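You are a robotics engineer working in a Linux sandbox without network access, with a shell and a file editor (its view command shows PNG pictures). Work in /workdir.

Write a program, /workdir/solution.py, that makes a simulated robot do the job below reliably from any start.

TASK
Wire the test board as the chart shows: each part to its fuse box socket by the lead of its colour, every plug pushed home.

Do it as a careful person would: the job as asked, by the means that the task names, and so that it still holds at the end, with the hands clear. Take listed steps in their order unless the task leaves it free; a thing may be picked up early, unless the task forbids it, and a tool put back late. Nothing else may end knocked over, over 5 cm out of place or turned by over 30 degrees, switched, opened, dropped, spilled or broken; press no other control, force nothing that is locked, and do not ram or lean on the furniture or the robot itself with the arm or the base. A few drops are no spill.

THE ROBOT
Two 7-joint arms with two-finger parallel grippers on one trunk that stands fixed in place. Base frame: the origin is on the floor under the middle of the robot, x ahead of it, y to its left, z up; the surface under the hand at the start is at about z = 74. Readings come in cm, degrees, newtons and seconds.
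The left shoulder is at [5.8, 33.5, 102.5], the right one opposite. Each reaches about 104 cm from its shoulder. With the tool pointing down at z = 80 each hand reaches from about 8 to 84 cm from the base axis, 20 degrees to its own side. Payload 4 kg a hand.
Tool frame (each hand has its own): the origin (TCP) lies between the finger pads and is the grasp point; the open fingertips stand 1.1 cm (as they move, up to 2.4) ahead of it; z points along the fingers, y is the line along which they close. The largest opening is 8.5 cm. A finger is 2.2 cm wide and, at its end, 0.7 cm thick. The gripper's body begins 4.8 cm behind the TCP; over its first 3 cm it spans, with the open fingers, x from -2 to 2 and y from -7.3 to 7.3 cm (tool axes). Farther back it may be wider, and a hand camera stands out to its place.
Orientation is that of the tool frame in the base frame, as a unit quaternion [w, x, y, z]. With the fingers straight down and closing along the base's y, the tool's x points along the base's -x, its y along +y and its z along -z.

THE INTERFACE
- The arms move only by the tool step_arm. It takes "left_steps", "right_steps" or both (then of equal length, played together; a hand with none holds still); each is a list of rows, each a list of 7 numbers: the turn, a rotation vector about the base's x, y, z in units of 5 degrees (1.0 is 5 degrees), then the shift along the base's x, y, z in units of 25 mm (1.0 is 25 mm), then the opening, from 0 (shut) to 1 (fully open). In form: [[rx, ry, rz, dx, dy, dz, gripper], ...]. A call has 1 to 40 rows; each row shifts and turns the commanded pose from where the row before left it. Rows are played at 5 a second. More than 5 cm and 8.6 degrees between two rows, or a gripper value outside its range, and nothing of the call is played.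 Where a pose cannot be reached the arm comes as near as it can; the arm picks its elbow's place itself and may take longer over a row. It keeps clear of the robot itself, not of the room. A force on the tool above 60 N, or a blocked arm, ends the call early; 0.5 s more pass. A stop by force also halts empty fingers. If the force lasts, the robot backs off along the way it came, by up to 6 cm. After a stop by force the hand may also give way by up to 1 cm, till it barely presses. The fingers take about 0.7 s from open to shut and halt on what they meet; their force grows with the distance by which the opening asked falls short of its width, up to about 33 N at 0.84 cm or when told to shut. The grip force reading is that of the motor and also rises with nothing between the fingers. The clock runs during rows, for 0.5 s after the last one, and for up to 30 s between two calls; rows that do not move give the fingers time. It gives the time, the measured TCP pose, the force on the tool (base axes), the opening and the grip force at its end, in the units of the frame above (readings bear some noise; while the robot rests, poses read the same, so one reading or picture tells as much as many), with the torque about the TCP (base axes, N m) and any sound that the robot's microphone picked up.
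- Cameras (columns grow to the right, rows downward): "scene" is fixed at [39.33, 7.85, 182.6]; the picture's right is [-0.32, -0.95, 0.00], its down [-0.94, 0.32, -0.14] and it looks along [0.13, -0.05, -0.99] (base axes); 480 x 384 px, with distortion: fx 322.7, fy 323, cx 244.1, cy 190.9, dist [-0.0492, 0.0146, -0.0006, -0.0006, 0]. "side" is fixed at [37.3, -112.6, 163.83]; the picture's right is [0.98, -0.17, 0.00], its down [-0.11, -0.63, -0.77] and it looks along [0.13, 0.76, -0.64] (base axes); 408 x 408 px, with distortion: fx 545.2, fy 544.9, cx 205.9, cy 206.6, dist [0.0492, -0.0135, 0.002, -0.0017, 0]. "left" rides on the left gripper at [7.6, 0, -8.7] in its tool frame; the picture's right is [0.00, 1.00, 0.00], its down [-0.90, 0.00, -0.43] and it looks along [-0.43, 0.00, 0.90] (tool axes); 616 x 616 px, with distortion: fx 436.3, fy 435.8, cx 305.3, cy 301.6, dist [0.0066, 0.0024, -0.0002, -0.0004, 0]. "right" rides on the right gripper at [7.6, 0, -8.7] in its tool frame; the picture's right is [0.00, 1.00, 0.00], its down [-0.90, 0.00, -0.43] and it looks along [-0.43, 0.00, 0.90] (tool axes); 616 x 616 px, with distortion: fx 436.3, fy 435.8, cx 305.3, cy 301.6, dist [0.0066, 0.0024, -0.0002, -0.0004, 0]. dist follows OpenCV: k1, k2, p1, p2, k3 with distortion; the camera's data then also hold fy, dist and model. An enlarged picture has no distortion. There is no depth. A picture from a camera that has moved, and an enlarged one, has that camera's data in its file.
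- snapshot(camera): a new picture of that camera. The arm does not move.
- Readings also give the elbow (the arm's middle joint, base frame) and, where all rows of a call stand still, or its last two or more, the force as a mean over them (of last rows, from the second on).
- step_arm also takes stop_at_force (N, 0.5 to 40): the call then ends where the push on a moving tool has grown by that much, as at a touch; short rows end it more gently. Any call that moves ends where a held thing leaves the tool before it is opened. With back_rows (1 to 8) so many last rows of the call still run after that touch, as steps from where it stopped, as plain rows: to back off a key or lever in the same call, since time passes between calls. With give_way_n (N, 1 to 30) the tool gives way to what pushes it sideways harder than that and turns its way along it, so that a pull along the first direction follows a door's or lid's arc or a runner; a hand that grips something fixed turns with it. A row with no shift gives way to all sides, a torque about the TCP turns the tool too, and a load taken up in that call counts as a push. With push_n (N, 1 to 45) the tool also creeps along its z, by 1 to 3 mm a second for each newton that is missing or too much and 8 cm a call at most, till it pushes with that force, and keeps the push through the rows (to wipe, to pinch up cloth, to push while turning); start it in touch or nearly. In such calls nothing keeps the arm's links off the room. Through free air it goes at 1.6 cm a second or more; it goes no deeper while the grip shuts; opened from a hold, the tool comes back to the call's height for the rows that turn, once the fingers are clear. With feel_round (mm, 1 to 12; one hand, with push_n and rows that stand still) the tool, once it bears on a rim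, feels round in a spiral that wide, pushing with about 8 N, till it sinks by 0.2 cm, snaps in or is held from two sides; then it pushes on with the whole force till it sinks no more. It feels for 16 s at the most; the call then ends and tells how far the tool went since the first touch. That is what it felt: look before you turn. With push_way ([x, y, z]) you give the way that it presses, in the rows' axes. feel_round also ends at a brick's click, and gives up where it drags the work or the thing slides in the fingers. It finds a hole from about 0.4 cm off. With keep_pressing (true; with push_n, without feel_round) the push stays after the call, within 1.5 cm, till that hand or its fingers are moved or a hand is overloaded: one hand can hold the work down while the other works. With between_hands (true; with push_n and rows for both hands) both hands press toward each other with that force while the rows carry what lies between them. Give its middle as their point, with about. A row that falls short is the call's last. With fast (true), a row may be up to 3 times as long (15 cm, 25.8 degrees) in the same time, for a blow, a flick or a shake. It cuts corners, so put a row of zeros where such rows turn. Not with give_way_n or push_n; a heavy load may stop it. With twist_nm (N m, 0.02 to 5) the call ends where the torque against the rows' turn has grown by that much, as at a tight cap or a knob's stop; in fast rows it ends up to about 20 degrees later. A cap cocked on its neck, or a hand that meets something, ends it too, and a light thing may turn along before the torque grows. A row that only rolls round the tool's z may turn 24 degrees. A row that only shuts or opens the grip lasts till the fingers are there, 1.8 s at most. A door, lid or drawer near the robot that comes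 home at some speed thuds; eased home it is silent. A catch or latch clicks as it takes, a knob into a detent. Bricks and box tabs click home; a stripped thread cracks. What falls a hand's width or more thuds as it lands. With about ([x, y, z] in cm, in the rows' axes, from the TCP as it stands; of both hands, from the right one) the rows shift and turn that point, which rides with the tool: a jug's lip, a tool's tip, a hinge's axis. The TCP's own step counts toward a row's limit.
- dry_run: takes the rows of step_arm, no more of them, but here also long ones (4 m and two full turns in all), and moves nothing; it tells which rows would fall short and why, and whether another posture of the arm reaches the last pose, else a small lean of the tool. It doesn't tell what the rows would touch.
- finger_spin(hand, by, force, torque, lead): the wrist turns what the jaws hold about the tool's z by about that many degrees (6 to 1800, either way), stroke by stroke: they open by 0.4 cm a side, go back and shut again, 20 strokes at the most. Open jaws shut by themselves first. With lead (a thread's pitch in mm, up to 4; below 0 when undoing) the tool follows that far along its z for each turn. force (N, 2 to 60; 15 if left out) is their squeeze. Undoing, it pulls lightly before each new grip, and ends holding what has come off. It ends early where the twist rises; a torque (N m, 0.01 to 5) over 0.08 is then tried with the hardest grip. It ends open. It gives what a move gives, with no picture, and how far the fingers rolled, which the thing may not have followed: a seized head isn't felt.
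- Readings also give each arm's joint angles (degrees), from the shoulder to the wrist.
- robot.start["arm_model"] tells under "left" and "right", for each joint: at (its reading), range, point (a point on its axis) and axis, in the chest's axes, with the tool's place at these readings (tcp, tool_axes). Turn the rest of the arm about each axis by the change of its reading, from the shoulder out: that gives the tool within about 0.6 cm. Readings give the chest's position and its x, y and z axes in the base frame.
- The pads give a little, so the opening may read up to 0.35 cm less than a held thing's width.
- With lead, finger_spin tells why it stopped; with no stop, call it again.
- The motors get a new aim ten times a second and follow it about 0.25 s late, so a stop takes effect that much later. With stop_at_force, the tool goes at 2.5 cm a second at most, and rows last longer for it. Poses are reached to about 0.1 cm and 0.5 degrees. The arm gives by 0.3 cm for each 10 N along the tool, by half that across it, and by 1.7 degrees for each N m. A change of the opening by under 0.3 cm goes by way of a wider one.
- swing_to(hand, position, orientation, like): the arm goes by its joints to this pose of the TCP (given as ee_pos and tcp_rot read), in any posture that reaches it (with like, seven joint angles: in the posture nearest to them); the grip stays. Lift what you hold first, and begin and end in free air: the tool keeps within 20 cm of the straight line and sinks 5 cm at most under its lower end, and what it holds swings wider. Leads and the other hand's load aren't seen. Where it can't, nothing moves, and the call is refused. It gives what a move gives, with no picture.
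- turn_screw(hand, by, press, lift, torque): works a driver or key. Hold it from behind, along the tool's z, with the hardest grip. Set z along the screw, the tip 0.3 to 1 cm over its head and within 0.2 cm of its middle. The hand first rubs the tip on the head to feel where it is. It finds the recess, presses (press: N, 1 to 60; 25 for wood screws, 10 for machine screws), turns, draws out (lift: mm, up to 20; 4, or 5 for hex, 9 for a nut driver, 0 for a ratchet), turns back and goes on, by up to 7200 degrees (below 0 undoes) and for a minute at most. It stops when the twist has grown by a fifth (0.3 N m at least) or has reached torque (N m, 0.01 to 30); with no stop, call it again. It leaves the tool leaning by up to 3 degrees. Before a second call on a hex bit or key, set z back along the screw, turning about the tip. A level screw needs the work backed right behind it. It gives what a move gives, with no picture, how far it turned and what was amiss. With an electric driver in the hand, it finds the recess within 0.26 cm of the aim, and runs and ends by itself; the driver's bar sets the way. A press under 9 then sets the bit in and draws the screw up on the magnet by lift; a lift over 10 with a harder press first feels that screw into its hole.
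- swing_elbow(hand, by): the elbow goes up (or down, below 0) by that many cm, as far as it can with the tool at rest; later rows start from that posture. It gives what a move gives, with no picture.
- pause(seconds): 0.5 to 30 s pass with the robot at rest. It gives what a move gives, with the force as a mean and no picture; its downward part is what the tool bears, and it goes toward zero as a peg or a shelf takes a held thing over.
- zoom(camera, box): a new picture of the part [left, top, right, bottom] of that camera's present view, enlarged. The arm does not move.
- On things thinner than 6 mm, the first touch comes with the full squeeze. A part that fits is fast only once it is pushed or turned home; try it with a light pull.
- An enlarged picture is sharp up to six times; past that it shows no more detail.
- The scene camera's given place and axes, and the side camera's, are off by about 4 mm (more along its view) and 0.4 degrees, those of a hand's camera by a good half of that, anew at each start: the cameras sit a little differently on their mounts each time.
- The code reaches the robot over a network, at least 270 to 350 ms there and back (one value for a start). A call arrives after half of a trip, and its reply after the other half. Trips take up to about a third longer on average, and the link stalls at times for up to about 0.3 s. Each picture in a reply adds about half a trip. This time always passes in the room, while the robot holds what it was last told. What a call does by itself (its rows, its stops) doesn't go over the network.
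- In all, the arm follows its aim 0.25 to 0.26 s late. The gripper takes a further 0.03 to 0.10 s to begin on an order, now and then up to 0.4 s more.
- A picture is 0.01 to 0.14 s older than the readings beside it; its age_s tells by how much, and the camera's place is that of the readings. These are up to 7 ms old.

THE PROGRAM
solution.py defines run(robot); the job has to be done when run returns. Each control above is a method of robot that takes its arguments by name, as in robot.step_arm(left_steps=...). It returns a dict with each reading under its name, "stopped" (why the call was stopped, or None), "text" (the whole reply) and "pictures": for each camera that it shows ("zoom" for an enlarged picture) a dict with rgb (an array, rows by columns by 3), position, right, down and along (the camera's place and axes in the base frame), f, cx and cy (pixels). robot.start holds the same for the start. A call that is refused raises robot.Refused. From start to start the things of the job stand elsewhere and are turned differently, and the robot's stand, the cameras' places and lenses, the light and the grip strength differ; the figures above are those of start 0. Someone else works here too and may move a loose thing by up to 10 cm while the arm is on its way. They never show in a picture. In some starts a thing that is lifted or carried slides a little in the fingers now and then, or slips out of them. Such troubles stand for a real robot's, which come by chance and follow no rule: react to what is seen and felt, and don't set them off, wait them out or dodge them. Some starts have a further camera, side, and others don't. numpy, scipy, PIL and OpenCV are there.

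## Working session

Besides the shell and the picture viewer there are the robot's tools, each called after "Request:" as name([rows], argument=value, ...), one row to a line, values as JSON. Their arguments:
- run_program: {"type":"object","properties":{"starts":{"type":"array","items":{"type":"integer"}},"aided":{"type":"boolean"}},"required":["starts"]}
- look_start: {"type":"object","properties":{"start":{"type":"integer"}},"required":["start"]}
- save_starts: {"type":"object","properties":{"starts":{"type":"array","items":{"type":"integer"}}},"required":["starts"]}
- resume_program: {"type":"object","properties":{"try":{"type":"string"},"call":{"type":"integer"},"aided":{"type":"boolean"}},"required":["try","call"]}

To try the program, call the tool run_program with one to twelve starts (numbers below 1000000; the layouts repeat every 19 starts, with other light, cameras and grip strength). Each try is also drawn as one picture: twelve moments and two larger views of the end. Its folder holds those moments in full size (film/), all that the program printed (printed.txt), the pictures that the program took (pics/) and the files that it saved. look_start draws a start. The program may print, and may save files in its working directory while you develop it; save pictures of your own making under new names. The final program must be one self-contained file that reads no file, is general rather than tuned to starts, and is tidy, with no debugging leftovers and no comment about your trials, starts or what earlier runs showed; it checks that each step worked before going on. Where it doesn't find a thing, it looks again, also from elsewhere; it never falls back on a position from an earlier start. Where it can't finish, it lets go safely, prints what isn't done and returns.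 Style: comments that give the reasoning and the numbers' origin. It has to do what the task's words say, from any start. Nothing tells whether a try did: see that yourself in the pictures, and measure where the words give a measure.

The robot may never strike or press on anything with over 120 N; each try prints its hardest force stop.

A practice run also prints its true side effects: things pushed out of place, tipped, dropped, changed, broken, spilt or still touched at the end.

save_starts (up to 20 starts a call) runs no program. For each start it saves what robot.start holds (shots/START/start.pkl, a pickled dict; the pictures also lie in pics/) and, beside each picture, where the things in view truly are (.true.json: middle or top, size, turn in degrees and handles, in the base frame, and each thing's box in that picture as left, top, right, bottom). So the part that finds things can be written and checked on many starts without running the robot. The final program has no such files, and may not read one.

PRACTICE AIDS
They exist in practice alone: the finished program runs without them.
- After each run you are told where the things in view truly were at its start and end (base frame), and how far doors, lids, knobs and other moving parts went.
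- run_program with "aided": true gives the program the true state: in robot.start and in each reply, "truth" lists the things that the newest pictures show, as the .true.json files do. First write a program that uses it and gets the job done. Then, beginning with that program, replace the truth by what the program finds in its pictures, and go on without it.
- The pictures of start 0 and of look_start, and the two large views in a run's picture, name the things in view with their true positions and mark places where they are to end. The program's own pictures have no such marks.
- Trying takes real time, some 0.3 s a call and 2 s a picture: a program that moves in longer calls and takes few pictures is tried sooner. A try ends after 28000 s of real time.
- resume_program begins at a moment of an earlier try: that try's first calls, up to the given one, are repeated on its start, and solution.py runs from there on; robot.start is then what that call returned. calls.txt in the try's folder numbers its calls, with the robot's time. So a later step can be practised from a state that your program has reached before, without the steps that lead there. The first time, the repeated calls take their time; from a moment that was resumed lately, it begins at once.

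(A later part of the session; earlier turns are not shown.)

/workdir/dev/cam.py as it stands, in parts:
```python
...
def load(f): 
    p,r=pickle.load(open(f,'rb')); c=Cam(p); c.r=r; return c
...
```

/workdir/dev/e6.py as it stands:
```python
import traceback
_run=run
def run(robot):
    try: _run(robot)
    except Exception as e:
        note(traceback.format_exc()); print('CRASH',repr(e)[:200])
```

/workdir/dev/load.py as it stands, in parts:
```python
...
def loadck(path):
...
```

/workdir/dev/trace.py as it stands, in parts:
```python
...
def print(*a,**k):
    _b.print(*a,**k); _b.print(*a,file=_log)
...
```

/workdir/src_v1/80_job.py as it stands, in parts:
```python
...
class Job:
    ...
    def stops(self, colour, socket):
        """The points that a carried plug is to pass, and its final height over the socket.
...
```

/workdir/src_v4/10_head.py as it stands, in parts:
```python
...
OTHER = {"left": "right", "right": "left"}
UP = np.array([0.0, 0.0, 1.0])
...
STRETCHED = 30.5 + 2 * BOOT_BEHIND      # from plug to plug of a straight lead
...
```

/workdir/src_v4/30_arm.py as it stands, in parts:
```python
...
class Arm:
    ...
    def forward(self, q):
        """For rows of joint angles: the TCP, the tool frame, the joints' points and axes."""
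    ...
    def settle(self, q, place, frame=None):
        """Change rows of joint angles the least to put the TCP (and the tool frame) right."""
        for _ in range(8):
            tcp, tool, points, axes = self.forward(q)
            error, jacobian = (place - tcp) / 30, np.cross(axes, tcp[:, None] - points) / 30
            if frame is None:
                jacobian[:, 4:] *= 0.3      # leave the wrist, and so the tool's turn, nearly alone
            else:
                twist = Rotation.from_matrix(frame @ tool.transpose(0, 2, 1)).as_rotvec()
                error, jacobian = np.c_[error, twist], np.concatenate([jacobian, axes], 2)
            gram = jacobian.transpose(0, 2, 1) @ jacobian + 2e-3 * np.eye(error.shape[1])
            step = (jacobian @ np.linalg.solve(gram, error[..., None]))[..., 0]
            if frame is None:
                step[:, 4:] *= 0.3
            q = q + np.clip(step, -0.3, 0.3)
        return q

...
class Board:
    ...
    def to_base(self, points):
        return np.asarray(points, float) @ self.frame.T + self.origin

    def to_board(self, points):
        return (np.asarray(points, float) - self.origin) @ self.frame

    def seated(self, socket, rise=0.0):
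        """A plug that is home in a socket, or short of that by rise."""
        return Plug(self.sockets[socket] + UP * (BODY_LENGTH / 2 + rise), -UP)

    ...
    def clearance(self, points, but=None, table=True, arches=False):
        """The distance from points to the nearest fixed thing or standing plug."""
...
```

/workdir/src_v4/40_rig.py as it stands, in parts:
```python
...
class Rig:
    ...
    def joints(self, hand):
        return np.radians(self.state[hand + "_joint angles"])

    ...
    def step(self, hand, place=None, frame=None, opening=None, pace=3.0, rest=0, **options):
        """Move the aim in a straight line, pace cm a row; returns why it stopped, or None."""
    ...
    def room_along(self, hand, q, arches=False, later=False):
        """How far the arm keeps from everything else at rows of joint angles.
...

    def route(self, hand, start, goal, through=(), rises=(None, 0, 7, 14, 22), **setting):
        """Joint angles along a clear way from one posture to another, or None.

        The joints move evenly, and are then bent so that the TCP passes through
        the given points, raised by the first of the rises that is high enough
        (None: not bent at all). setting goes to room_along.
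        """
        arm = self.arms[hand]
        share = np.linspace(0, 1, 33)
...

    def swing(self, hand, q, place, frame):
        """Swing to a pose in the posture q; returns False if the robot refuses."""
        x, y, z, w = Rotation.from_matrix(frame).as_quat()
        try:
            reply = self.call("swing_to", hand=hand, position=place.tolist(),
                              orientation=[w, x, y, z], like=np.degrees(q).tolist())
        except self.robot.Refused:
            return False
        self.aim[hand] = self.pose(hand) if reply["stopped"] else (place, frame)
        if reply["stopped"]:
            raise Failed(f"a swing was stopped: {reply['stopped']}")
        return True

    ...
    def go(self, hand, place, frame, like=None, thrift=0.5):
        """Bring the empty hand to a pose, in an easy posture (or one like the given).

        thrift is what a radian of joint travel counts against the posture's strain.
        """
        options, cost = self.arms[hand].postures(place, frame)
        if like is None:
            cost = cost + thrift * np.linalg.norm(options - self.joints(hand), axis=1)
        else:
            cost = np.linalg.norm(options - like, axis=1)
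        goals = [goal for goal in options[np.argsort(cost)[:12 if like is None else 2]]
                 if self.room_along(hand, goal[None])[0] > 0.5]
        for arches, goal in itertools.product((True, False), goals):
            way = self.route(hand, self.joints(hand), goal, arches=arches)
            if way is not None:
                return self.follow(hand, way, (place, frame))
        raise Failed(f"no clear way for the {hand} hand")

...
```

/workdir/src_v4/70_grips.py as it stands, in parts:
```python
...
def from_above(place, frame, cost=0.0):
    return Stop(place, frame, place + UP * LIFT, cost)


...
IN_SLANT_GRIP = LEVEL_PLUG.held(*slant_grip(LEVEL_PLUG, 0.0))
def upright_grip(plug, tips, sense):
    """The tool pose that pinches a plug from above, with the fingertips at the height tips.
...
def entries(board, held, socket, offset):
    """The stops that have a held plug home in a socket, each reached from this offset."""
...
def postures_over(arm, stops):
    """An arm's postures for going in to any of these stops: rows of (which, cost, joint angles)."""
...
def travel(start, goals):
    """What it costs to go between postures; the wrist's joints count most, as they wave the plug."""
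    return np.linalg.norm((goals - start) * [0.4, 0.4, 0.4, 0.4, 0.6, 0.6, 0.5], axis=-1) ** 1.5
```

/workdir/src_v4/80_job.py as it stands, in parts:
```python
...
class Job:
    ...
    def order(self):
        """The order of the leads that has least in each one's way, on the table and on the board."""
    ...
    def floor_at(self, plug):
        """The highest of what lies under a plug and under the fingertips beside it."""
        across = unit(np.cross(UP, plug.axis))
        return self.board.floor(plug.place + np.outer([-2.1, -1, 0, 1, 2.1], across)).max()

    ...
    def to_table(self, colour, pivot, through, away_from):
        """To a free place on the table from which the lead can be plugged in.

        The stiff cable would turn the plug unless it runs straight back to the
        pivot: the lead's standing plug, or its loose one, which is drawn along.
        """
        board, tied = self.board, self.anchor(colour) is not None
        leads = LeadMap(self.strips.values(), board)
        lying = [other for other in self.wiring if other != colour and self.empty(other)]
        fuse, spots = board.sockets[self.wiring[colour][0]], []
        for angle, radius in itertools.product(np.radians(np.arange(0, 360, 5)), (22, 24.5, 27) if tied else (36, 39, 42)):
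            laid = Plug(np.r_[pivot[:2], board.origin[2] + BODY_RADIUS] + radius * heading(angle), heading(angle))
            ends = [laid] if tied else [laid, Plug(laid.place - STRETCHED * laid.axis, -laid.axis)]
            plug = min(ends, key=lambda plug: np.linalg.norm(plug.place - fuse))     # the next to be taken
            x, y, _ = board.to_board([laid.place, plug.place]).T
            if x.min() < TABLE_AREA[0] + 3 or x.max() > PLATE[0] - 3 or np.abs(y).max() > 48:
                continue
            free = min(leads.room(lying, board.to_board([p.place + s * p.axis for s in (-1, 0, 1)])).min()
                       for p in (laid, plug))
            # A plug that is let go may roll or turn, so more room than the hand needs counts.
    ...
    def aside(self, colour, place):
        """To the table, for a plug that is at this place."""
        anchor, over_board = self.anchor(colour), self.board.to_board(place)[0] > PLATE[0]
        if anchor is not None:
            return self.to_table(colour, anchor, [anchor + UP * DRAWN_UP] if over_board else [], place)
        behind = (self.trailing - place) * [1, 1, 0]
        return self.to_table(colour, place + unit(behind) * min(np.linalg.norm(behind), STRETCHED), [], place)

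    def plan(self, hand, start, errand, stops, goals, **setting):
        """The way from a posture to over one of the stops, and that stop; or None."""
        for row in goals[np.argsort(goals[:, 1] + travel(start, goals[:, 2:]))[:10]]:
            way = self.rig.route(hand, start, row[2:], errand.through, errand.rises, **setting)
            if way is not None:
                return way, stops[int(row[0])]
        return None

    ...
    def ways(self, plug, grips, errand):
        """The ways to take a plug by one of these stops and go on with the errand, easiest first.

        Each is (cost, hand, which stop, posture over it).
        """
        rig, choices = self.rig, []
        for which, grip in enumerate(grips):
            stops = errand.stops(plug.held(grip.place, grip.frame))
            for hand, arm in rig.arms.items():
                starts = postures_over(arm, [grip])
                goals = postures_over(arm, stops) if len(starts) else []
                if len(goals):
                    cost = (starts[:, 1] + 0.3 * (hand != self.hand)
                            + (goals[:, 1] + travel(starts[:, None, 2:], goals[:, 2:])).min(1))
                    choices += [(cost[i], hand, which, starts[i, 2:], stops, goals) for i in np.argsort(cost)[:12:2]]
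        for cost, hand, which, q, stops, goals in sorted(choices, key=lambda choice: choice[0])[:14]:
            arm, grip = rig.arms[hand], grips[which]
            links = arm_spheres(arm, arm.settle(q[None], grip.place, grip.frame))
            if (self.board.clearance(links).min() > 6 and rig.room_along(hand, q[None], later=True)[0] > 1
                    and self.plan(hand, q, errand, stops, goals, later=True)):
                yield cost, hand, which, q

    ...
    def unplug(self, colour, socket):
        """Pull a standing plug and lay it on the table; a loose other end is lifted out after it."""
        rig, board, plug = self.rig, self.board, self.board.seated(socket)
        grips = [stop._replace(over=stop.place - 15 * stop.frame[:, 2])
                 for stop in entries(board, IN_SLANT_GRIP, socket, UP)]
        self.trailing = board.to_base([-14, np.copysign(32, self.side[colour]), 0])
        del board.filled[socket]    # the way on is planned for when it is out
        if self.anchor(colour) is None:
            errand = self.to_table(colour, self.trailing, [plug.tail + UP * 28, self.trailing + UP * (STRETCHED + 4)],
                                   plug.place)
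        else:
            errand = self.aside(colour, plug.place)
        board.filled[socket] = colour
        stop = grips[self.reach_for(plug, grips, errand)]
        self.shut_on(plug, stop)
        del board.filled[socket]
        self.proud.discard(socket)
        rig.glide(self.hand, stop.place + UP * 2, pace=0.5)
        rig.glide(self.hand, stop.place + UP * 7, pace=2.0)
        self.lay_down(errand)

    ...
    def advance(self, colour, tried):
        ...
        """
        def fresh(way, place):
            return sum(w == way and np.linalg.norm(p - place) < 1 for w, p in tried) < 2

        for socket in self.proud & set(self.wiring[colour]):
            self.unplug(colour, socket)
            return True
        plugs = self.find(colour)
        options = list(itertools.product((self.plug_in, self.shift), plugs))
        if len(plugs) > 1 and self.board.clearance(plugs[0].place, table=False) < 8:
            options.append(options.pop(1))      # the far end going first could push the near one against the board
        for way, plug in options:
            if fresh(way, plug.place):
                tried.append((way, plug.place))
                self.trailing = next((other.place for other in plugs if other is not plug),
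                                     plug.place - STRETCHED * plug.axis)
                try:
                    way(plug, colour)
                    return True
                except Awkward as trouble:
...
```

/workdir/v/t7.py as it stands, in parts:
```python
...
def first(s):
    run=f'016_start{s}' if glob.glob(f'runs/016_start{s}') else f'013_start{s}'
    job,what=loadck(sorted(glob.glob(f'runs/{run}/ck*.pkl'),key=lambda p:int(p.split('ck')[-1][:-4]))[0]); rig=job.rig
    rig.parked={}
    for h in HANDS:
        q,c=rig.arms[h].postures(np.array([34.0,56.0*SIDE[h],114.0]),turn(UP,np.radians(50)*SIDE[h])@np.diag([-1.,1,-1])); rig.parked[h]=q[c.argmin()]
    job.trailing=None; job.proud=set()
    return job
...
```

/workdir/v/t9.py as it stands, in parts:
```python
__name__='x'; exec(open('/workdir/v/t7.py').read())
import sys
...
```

View /workdir/v/a.png

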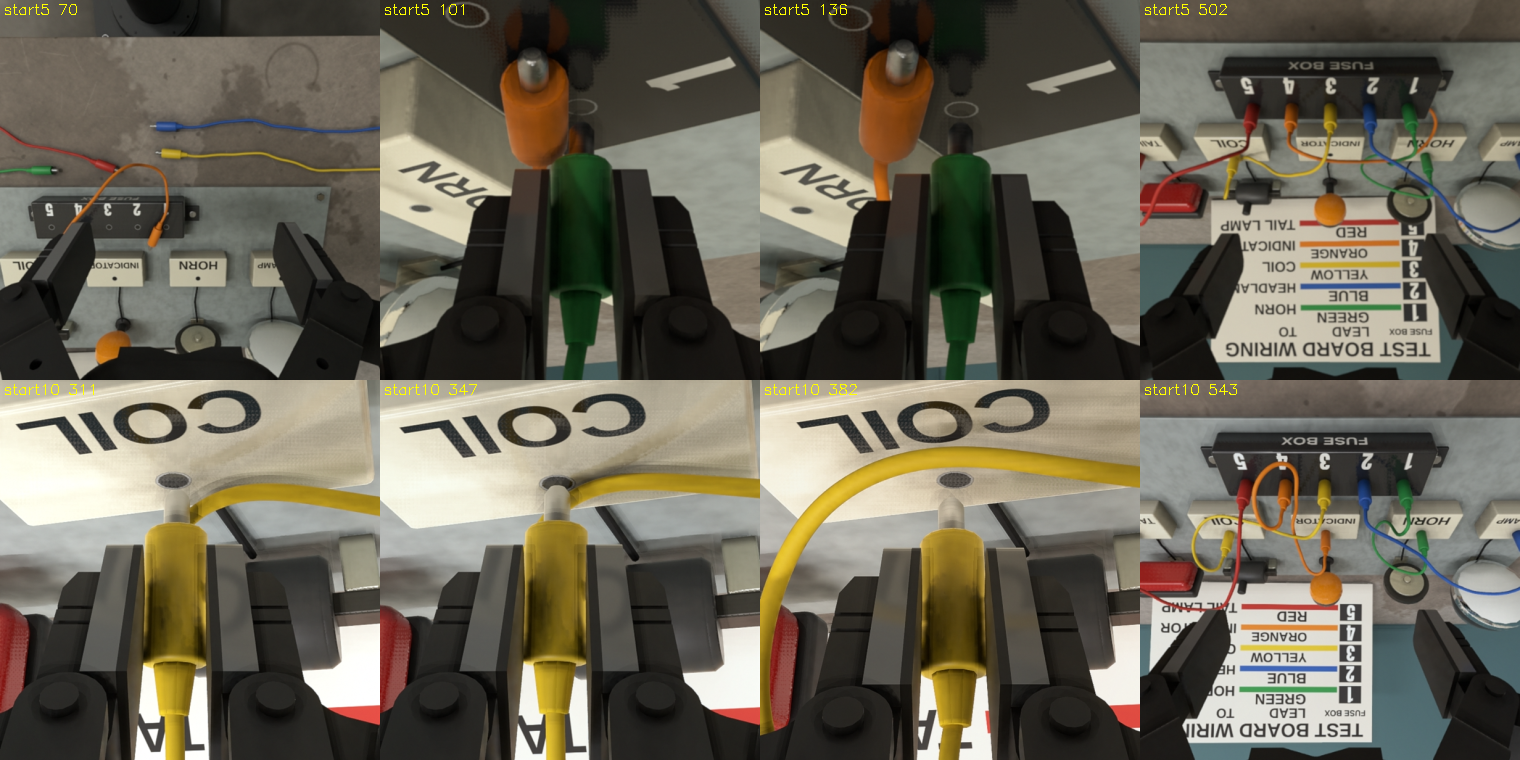

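```bash
cd /workdir && cat > v/t10.py <<'EOF'
exec(open('/workdir/dev/load.py').read())
def why(rig,hand,start,goal,through,rise,**k):
    arm=rig.arms[hand]; share=np.linspace(0,1,33); even=start+share[:,None]*(goal-start); ends=arm.forward(even[[0,-1]])[0]
    knots=np.vstack([ends[0],*through,ends[1]]); gone=np.r_[0,np.cumsum(np.linalg.norm(np.diff(knots,axis=0),axis=1)+.01)]
    track=np.stack([np.interp(share*gone[-1],gone,v) for v in knots.T],1)+UP*(rise or 0)*np.sin(np.pi*share)[:,None]**.6
    at=rig.room_along(hand,even[[0,-1]],**k); wanted=np.minimum(3.0,np.minimum(at[0]-.5+15*share,at[1]-.5+15*(1-share)))
    q=even if rise is None else arm.settle(even,track); tcp=arm.forward(q)[0]; r=rig.room_along(hand,q,**k)-wanted
    return 'rise %s off %.1f within %d jump %.2f y %.0f room %.1f@%d ends %s'%(rise,np.linalg.norm(tcp-track,axis=1).max(),((q>arm.limits[:,0]+.03)&(q<arm.limits[:,1]-.03))[1:].all(),np.abs(np.diff(q,axis=0)).max(),np.abs(tcp[:,1]).max(),r.min(),r.argmin(),at)
if __name__=='__main__':
  job,_=loadck('runs/017_start5/ck078.pkl'); rig=job.rig; board=job.board; plug=board.seated(3)
  grips=[s._replace(over=s.place-15*s.frame[:,2]) for s in entries(board,IN_SLANT_GRIP,3,UP)]
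  tr=board.to_base([-14,np.copysign(32,job.side['orange']),0]); del board.filled[3]
  e=job.to_table('orange',tr,[plug.tail+UP*28,tr+UP*39],plug.place); board.filled[3]='orange'; st=e.stops(IN_SLANT_GRIP)
  for h,arm in rig.arms.items():
    s=postures_over(arm,grips); g=postures_over(arm,st); print(h,len(s),len(g))
    if len(g):
        c=s[:,1]+(g[:,1]+travel(s[:,None,2:],g[:,2:])).min(1); i=c.argmin(); j=(g[:,1]+travel(s[i,2:],g[:,2:])).argmin()
        print(c[i],np.degrees(s[i,2:]).round(),np.degrees(g[j,2:]).round(),why(rig,h,s[i,2:],g[j,2:],e.through,0,later=True))
  for run,ck,c in (('017_start13',37,'orange'),('017_start5',80,'green'),('017_start11',316,'yellow')):
    job,_=loadck(f'runs/{run}/ck{ck:03d}.pkl'); rig=job.rig
    t=open(f'runs/{run}/trace.txt').read().split(f'checkpoint {ck} ')[1]; import re
    m=re.search(r'reach (\w+) \S+ \[(.*?)\]',t); h=m.group(1); q=np.radians(np.array(m.group(2).split(),float))
    J=re.findall(r'%s \[.*?\] J \[(.*?)\]'%h[0].upper(),t[:m.start()]); q0=np.radians(np.array(J[-1].split(','),float)) if J else rig.joints(h)
    rig.state[OTHER[h]+'_joint angles']=np.degrees(rig.parked[OTHER[h]])
    print(run,h,np.degrees(q0).round(),np.degrees(q).round())
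    for r in (None,0,7,14,22): print('   ',why(rig,h,q0,q,[],r))
EOF
python3 v/t10.py
```

```text
    spots [(2.0, array([-17.63,  -9.84])), (2.2, array([-17.37,  -6.85])), (2.3, array([-13.98,  -4.  ]))]
left 386 208
3.960979934256021 [ -1.  33. -67. 123.  88.  42.  85.] [ -2.  53. -42. 125.  68. -22.   5.] rise 0 off 50.8 within 0 jump 2.34 y 57 room -21.4@22 ends [11.91  7.7 ]
right 418 86
9.143276577198238 [ -40.   65.  -88.   97. -137.  -57.   42.] [  45.   63.  -27.   74. -144. -105.    4.] rise 0 off 0.0 within 1 jump 0.10 y 31 room 4.7@32 ends [12.04  7.7 ]
017_start13 left [-60.  44. -84.  87.  40.  98. 157.] [-21.  40. -25. 137. 108. -35. -13.]
    rise None off 24.2 within 1 jump 0.09 y 46 room -1.0@25 ends [21.24  8.75]
    rise 0 off 0.0 within 0 jump 0.09 y 46 room 2.6@21 ends [21.24  8.75]
    rise 7 off 0.0 within 0 jump 0.18 y 46 room -0.3@24 ends [21.24  8.75]
    rise 14 off 1.6 within 0 jump 1.28 y 46 room -1.2@23 ends [21.24  8.75]
    rise 22 off 21.7 within 0 jump 2.06 y 46 room -7.3@23 ends [21.24  8.75]
017_start5 right [-94.  22. -82.  81.  22.  96. 146.] [-29.  56. -29. 115. 122. -44. -26.]
    rise None off 37.1 within 1 jump 0.09 y 67 room -3.5@27 ends [14.    4.59]
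    rise 0 off 0.0 within 0 jump 0.14 y 56 room 1.6@32 ends [14.    4.59]
    rise 7 off 0.0 within 0 jump 0.42 y 56 room 1.6@32 ends [14.    4.59]
    rise 14 off 0.5 within 0 jump 1.14 y 56 room 1.6@32 ends [14.    4.59]
    rise 22 off 6.4 within 0 jump 1.70 y 56 room 1.6@32 ends [14.    4.59]
017_start11 left [-69.  43. -91.  95.  39.  96. 154.] [-47.  46. -11. 133. 115. -51.  -6.]
    rise None off 24.1 within 1 jump 0.09 y 51 room -2.2@25 ends [16.64  8.24]
    rise 0 off 0.0 within 0 jump 0.09 y 46 room 4.7@17 ends [16.64  8.24]
    rise 7 off 0.0 within 0 jump 0.22 y 46 room 2.9@19 ends [16.64  8.24]
    rise 14 off 1.9 within 0 jump 1.22 y 46 room 1.6@20 ends [16.64  8.24]
    rise 22 off 32.1 within 0 jump 1.44 y 46 room -8.9@20 ends [16.64  8.24]
```

```bash
cd /workdir && python3 - <<'EOF'
def sub(path,old,new,count=1):
    s=open(path).read(); assert s.count(old)>=1,(path,old); open(path,'w').write(s.replace(old,new,count))
p='src/30_arm.py'
sub(p,'''            if frame is None:
                step[:, 4:] *= 0.3
            q = q + np.clip(step, -0.3, 0.3)
''','''            q = q + np.clip(step, -0.3, 0.3) * weights
            if frame is None:
                q = np.clip(q, *(self.limits + [0.05, -0.05]).T)
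''')
sub(p,'''        for _ in range(8):
            tcp, tool, points, axes = self.forward(q)
            error, jacobian = (place - tcp) / 30, np.cross(axes, tcp[:, None] - points) / 30
            if frame is None:
                jacobian[:, 4:] *= 0.3      # leave the wrist, and so the tool's turn, nearly alone
            else:
''','''        # With no frame given, the wrist, and so the tool's turn, is left nearly alone.
        weights = np.r_[[1.0] * 4, [0.3 if frame is None else 1.0] * 3]
        for _ in range(8):
            tcp, tool, points, axes = self.forward(q)
            error, jacobian = (place - tcp) / 30, np.cross(axes, tcp[:, None] - points) / 30 * weights[:, None]
            if frame is not None:
''')
p='src/40_rig.py'
s=open(p).read()
a=s.index('    def route('); b=s.index('    def swing(')
s=s[:a]+'''    def route(self, hand, start, goal, rises, through=None, **setting):
        """Joint angles along a clear way from one posture to another, or None.

        The joints move evenly, and are then bent so that the TCP goes in straight lines
        through the given points, if any, and higher by the least of the rises that will do.
        setting goes to room_along.
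        """
        arm = self.arms[hand]
        share = np.linspace(0, 1, 33)
        even = start + share[:, None] * (goal - start)
        line = arm.forward(even)[0]
        if through is not None:
            knots = np.vstack([line[0], *through, line[-1]])
            gone = np.r_[0, np.cumsum(np.linalg.norm(np.diff(knots, axis=0), axis=1) + 0.01)]
            line = np.stack([np.interp(share * gone[-1], gone, v) for v in knots.T], 1)
        # Near its ends a way need keep no more room than the ends themselves have.
        at_ends = self.room_along(hand, even[[0, -1]], **setting)
        wanted = np.minimum(3.0, np.minimum(at_ends[0] - 0.5 + 15 * share,
                                            at_ends[1] - 0.5 + 15 * (1 - share)))
        for rise in rises:
            track = line + UP * rise * np.sin(np.pi * share)[:, None] ** 0.6
            q = arm.settle(even, track)
            tcp = arm.forward(q)[0]
            if (np.linalg.norm(tcp - track, axis=1).max() < 2 and np.abs(np.diff(q, axis=0)).max() < 0.3
                    and np.abs(tcp[:, 1]).max() < 68 and (self.room_along(hand, q, **setting) >= wanted).all()):
                return q
        return None

'''+s[b:]
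s=s.replace('''        for arches, goal in itertools.product((True, False), goals):
            way = self.route(hand, self.joints(hand), goal, arches=arches)
''','''        for arches, goal, through in itertools.product((True, False), goals, (None, [])):
            way = self.route(hand, self.joints(hand), goal, (0, 7, 14, 22), through, arches=arches)
''')
open(p,'w').write(s)
p='src/80_job.py'
sub(p,"way = self.rig.route(hand, start, row[2:], errand.through, errand.rises, **setting)","way = self.rig.route(hand, start, row[2:], errand.rises, errand.through, **setting)")
sub(p,'''        for cost, hand, which, q, stops, goals in sorted(choices, key=lambda choice: choice[0])[:14]:
            arm, grip = rig.arms[hand], grips[which]
''','''        turns = collections.Counter()
        for cost, hand, which, q, stops, goals in sorted(choices, key=lambda choice: choice[0]):
            turns[hand] += 1
            if turns[hand] > 8:
                continue
            arm, grip = rig.arms[hand], grips[which]
''')
sub(p,'''        options = list(itertools.product((self.plug_in, self.shift), plugs))
        if len(plugs) > 1 and self.board.clearance(plugs[0].place, table=False) < 8:
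            options.append(options.pop(1))      # the far end going first could push the near one against the board
''','''        options = list(itertools.product((self.plug_in, self.shift), plugs))
        if len(plugs) > 1:
            options.append(options.pop(1))      # with the far end first, the stiff cable flings the near one about
''')
sub(p,"(22, 24.5, 27) if tied else (36, 39, 42)):","radii):")
sub(p,"        fuse, spots = board.sockets[self.wiring[colour][0]], []\n","        fuse, spots = board.sockets[self.wiring[colour][0]], []\n        radii = (22, 24.5, 27) if tied else STRETCHED + np.arange(1, 18, 4)\n")
sub(p,"np.radians(np.arange(0, 360, 5))","np.radians(np.arange(0, 360, 4))")
sub(p,"[plug.tail + UP * 28, self.trailing + UP * (STRETCHED + 4)]","[plug.tail + UP * STRETCHED, self.trailing + UP * (STRETCHED + 4)]")
sub(p,"board.to_base([-14, np.copysign(32, self.side[colour]), 0])","board.to_base([-11, np.copysign(28, self.side[colour]), 0])")
EOF
cat > v/t11.py <<'EOF'
__name__='x'; exec(open('/workdir/v/t7.py').read())
import sys,re
if sys.argv[1]=='go':
  for run,ck,c in (('017_start13',37,'orange'),('017_start5',80,'green'),('017_start11',316,'yellow'),('017_start13',66,''),('017_start13',103,''),('017_start13',172,''),('017_start13',371,''),('017_start11',341,'')):
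    job,_=loadck(f'runs/{run}/ck{ck:03d}.pkl'); rig=job.rig
    t=open(f'runs/{run}/trace.txt').read().split(f'checkpoint {ck} ')[1]
    m=re.search(r'reach (\w+) \S+ \[(.*?)\]',t); h=m.group(1); q=np.radians(np.array(m.group(2).split(),float))
    J=re.findall(r'%s \[.*?\] J \[(.*?)\]'%h[0].upper(),t[:m.start()]); q0=np.radians(np.array(J[-1].split(','),float)) if J else rig.joints(h)
    rig.state[OTHER[h]+'_joint angles']=np.degrees(rig.parked[OTHER[h]])
    print(run,ck,[(a,th,r) for a in (True,False) for th in (None,[]) for r in (0,7,14,22) if rig.route(h,q0,q,(r,),th,arches=a) is not None][:2])
  for s,c in ((5,'orange'),(6,'orange'),(11,'orange'),(10,'orange'),(2,'yellow'),(3,'red'),(8,'yellow'),(10,'green'),(12,'green'),(15,'green')):
    job=first(s); order=job.order()
    for o in order[:order.index(c)]:
        for k in job.wiring[o]: job.board.filled[k]=o
    fuse=job.board.sockets[job.wiring[c][0]]; plugs=sorted(job.loose[c],key=lambda p:np.linalg.norm(p.place-fuse)); plug=plugs[0]
    job.trailing=plugs[-1].place; e=job.aside(c,plug.place); st=e.stops(IN_SLANT_GRIP)
    tips=max(job.floor_at(plug)+.1,plug.place[2]-.25); grips=[from_above(*upright_grip(plug,tips,k)) for k in (1,-1)]; w=next(job.ways(plug,grips,e),None)
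    print(s,c,len(st),[(job.board.to_board(x.place)[:2].round().tolist(),round(float(x.cost),1)) for x in sorted(st,key=lambda x:x.cost)[:3]],w and (round(float(w[0]),1),w[1]))
else:
  for s in (0,2,5,11,13):
    job=first(s); board=job.board; out=[]
    job.reach_for=lambda plug,grips,e: (_ for _ in ()).throw(StopIteration(next(job.ways(plug,grips,e),None)))
    for c in job.order():
        k=job.wiring[c][0]; board.filled[k]=c
        try: job.unplug(c,k)
        except (StopIteration,RuntimeError) as e:
            w=(e.__cause__ or e).args[0]; out.append(c[0]+':'+('%s%.1f'%(w[1][0],w[0]) if w else 'NONE'))
        board.filled[job.wiring[c][1]]=c
    print(s,*out)
EOF
python3 v/t11.py go > v/o1 2>&1 & python3 v/t11.py un; wait; cat v/o1
```

```text
0 o:l3.1 g:r3.2 y:l5.5 b:l7.6 r:r4.9
2 g:r4.3 b:l7.2 o:l3.9 y:l10.8 r:r6.0
5 o:l3.1 g:r3.8 y:l6.0 b:l7.7 r:r5.8
11 g:l4.7 b:l9.7 o:NONE y:NONE r:r6.6
13 o:l4.8 y:l7.3 r:r6.4 g:l3.9 b:l11.5
017_start13 37 [(True, None, 7), (True, None, 14)]
017_start5 80 [(True, None, 14), (True, None, 22)]
017_start11 316 [(True, None, 22), (False, None, 14)]
017_start13 66 [(True, None, 22), (False, None, 22)]
017_start13 103 [(True, None, 14), (False, None, 14)]
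017_start13 172 [(False, None, 14), (False, None, 22)]
017_start13 371 [(True, None, 22), (True, [], 0)]
017_start11 341 [(False, None, 7), (False, None, 14)]
5 orange 8 [([-20.0, -12.0], 2.9), ([-17.0, -8.0], 3.4), ([-17.0, -12.0], 3.9)] (4.2, 'right')
6 orange 8 [([-20.0, -7.0], 4.1), ([-9.0, 12.0], 5.8), ([-13.0, -6.0], 8.1)] (5.1, 'left')
11 orange 8 [([-13.0, -16.0], 6.4), ([-10.0, -12.0], 9.1), ([-20.0, -17.0], 9.7)] (7.9, 'left')
10 orange 8 [([-13.0, -1.0], 1.4), ([-15.0, -1.0], 1.4), ([-12.0, -5.0], 1.5)] (1.8, 'right')
2 yellow 8 [([-13.0, 0.0], 5.5), ([-16.0, 1.0], 5.5), ([-18.0, 1.0], 5.5)] (5.8, 'right')
3 red 8 [([-18.0, -1.0], 2.7), ([-12.0, -8.0], 2.7), ([-21.0, -1.0], 2.7)] (2.9, 'left')
8 yellow 8 [([-15.0, -4.0], 3.5), ([-12.0, -12.0], 7.7), ([-12.0, -20.0], 8.3)] (3.9, 'right')
10 green 8 [([-20.0, 12.0], 2.0), ([-17.0, 0.0], 2.3), ([-14.0, 1.0], 2.3)] (2.5, 'right')
12 green 8 [([-16.0, 5.0], 1.7), ([-17.0, 9.0], 1.8), ([-14.0, 10.0], 1.8)] (2.1, 'right')
15 green 8 [([-13.0, -3.0], 2.1), ([-20.0, 11.0], 2.2), ([-14.0, 1.0], 2.7)] (2.3, 'left')
```

```bash
cd /workdir && python3 - <<'EOF'
def sub(path,old,new,count=1):
    s=open(path).read(); assert s.count(old)>=1,(path,old); open(path,'w').write(s.replace(old,new,count))
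p='src/80_job.py'
sub(p,'''            errand = self.to_table(colour, self.trailing, [plug.tail + UP * STRETCHED, self.trailing + UP * (STRETCHED + 4)],
                                   plug.place)
''','''            # High enough for the other plug to hang free, or lower where the arm cannot do that.
            through = [plug.tail + UP * STRETCHED, self.trailing + UP * (STRETCHED + 4)]
            errand = self.to_table(colour, self.trailing, through, plug.place)._replace(rises=(0, -7, -14))
''')
EOF
python3 v/t11.py un | tail -2; dev/build.sh dev/trace.py dev/e6.py
```

```text
11 g:l4.7 b:l9.1 o:l5.4 y:l13.0 r:r6.6
13 o:l4.8 y:l7.3 r:r6.4 g:l3.9 b:l11.7
```

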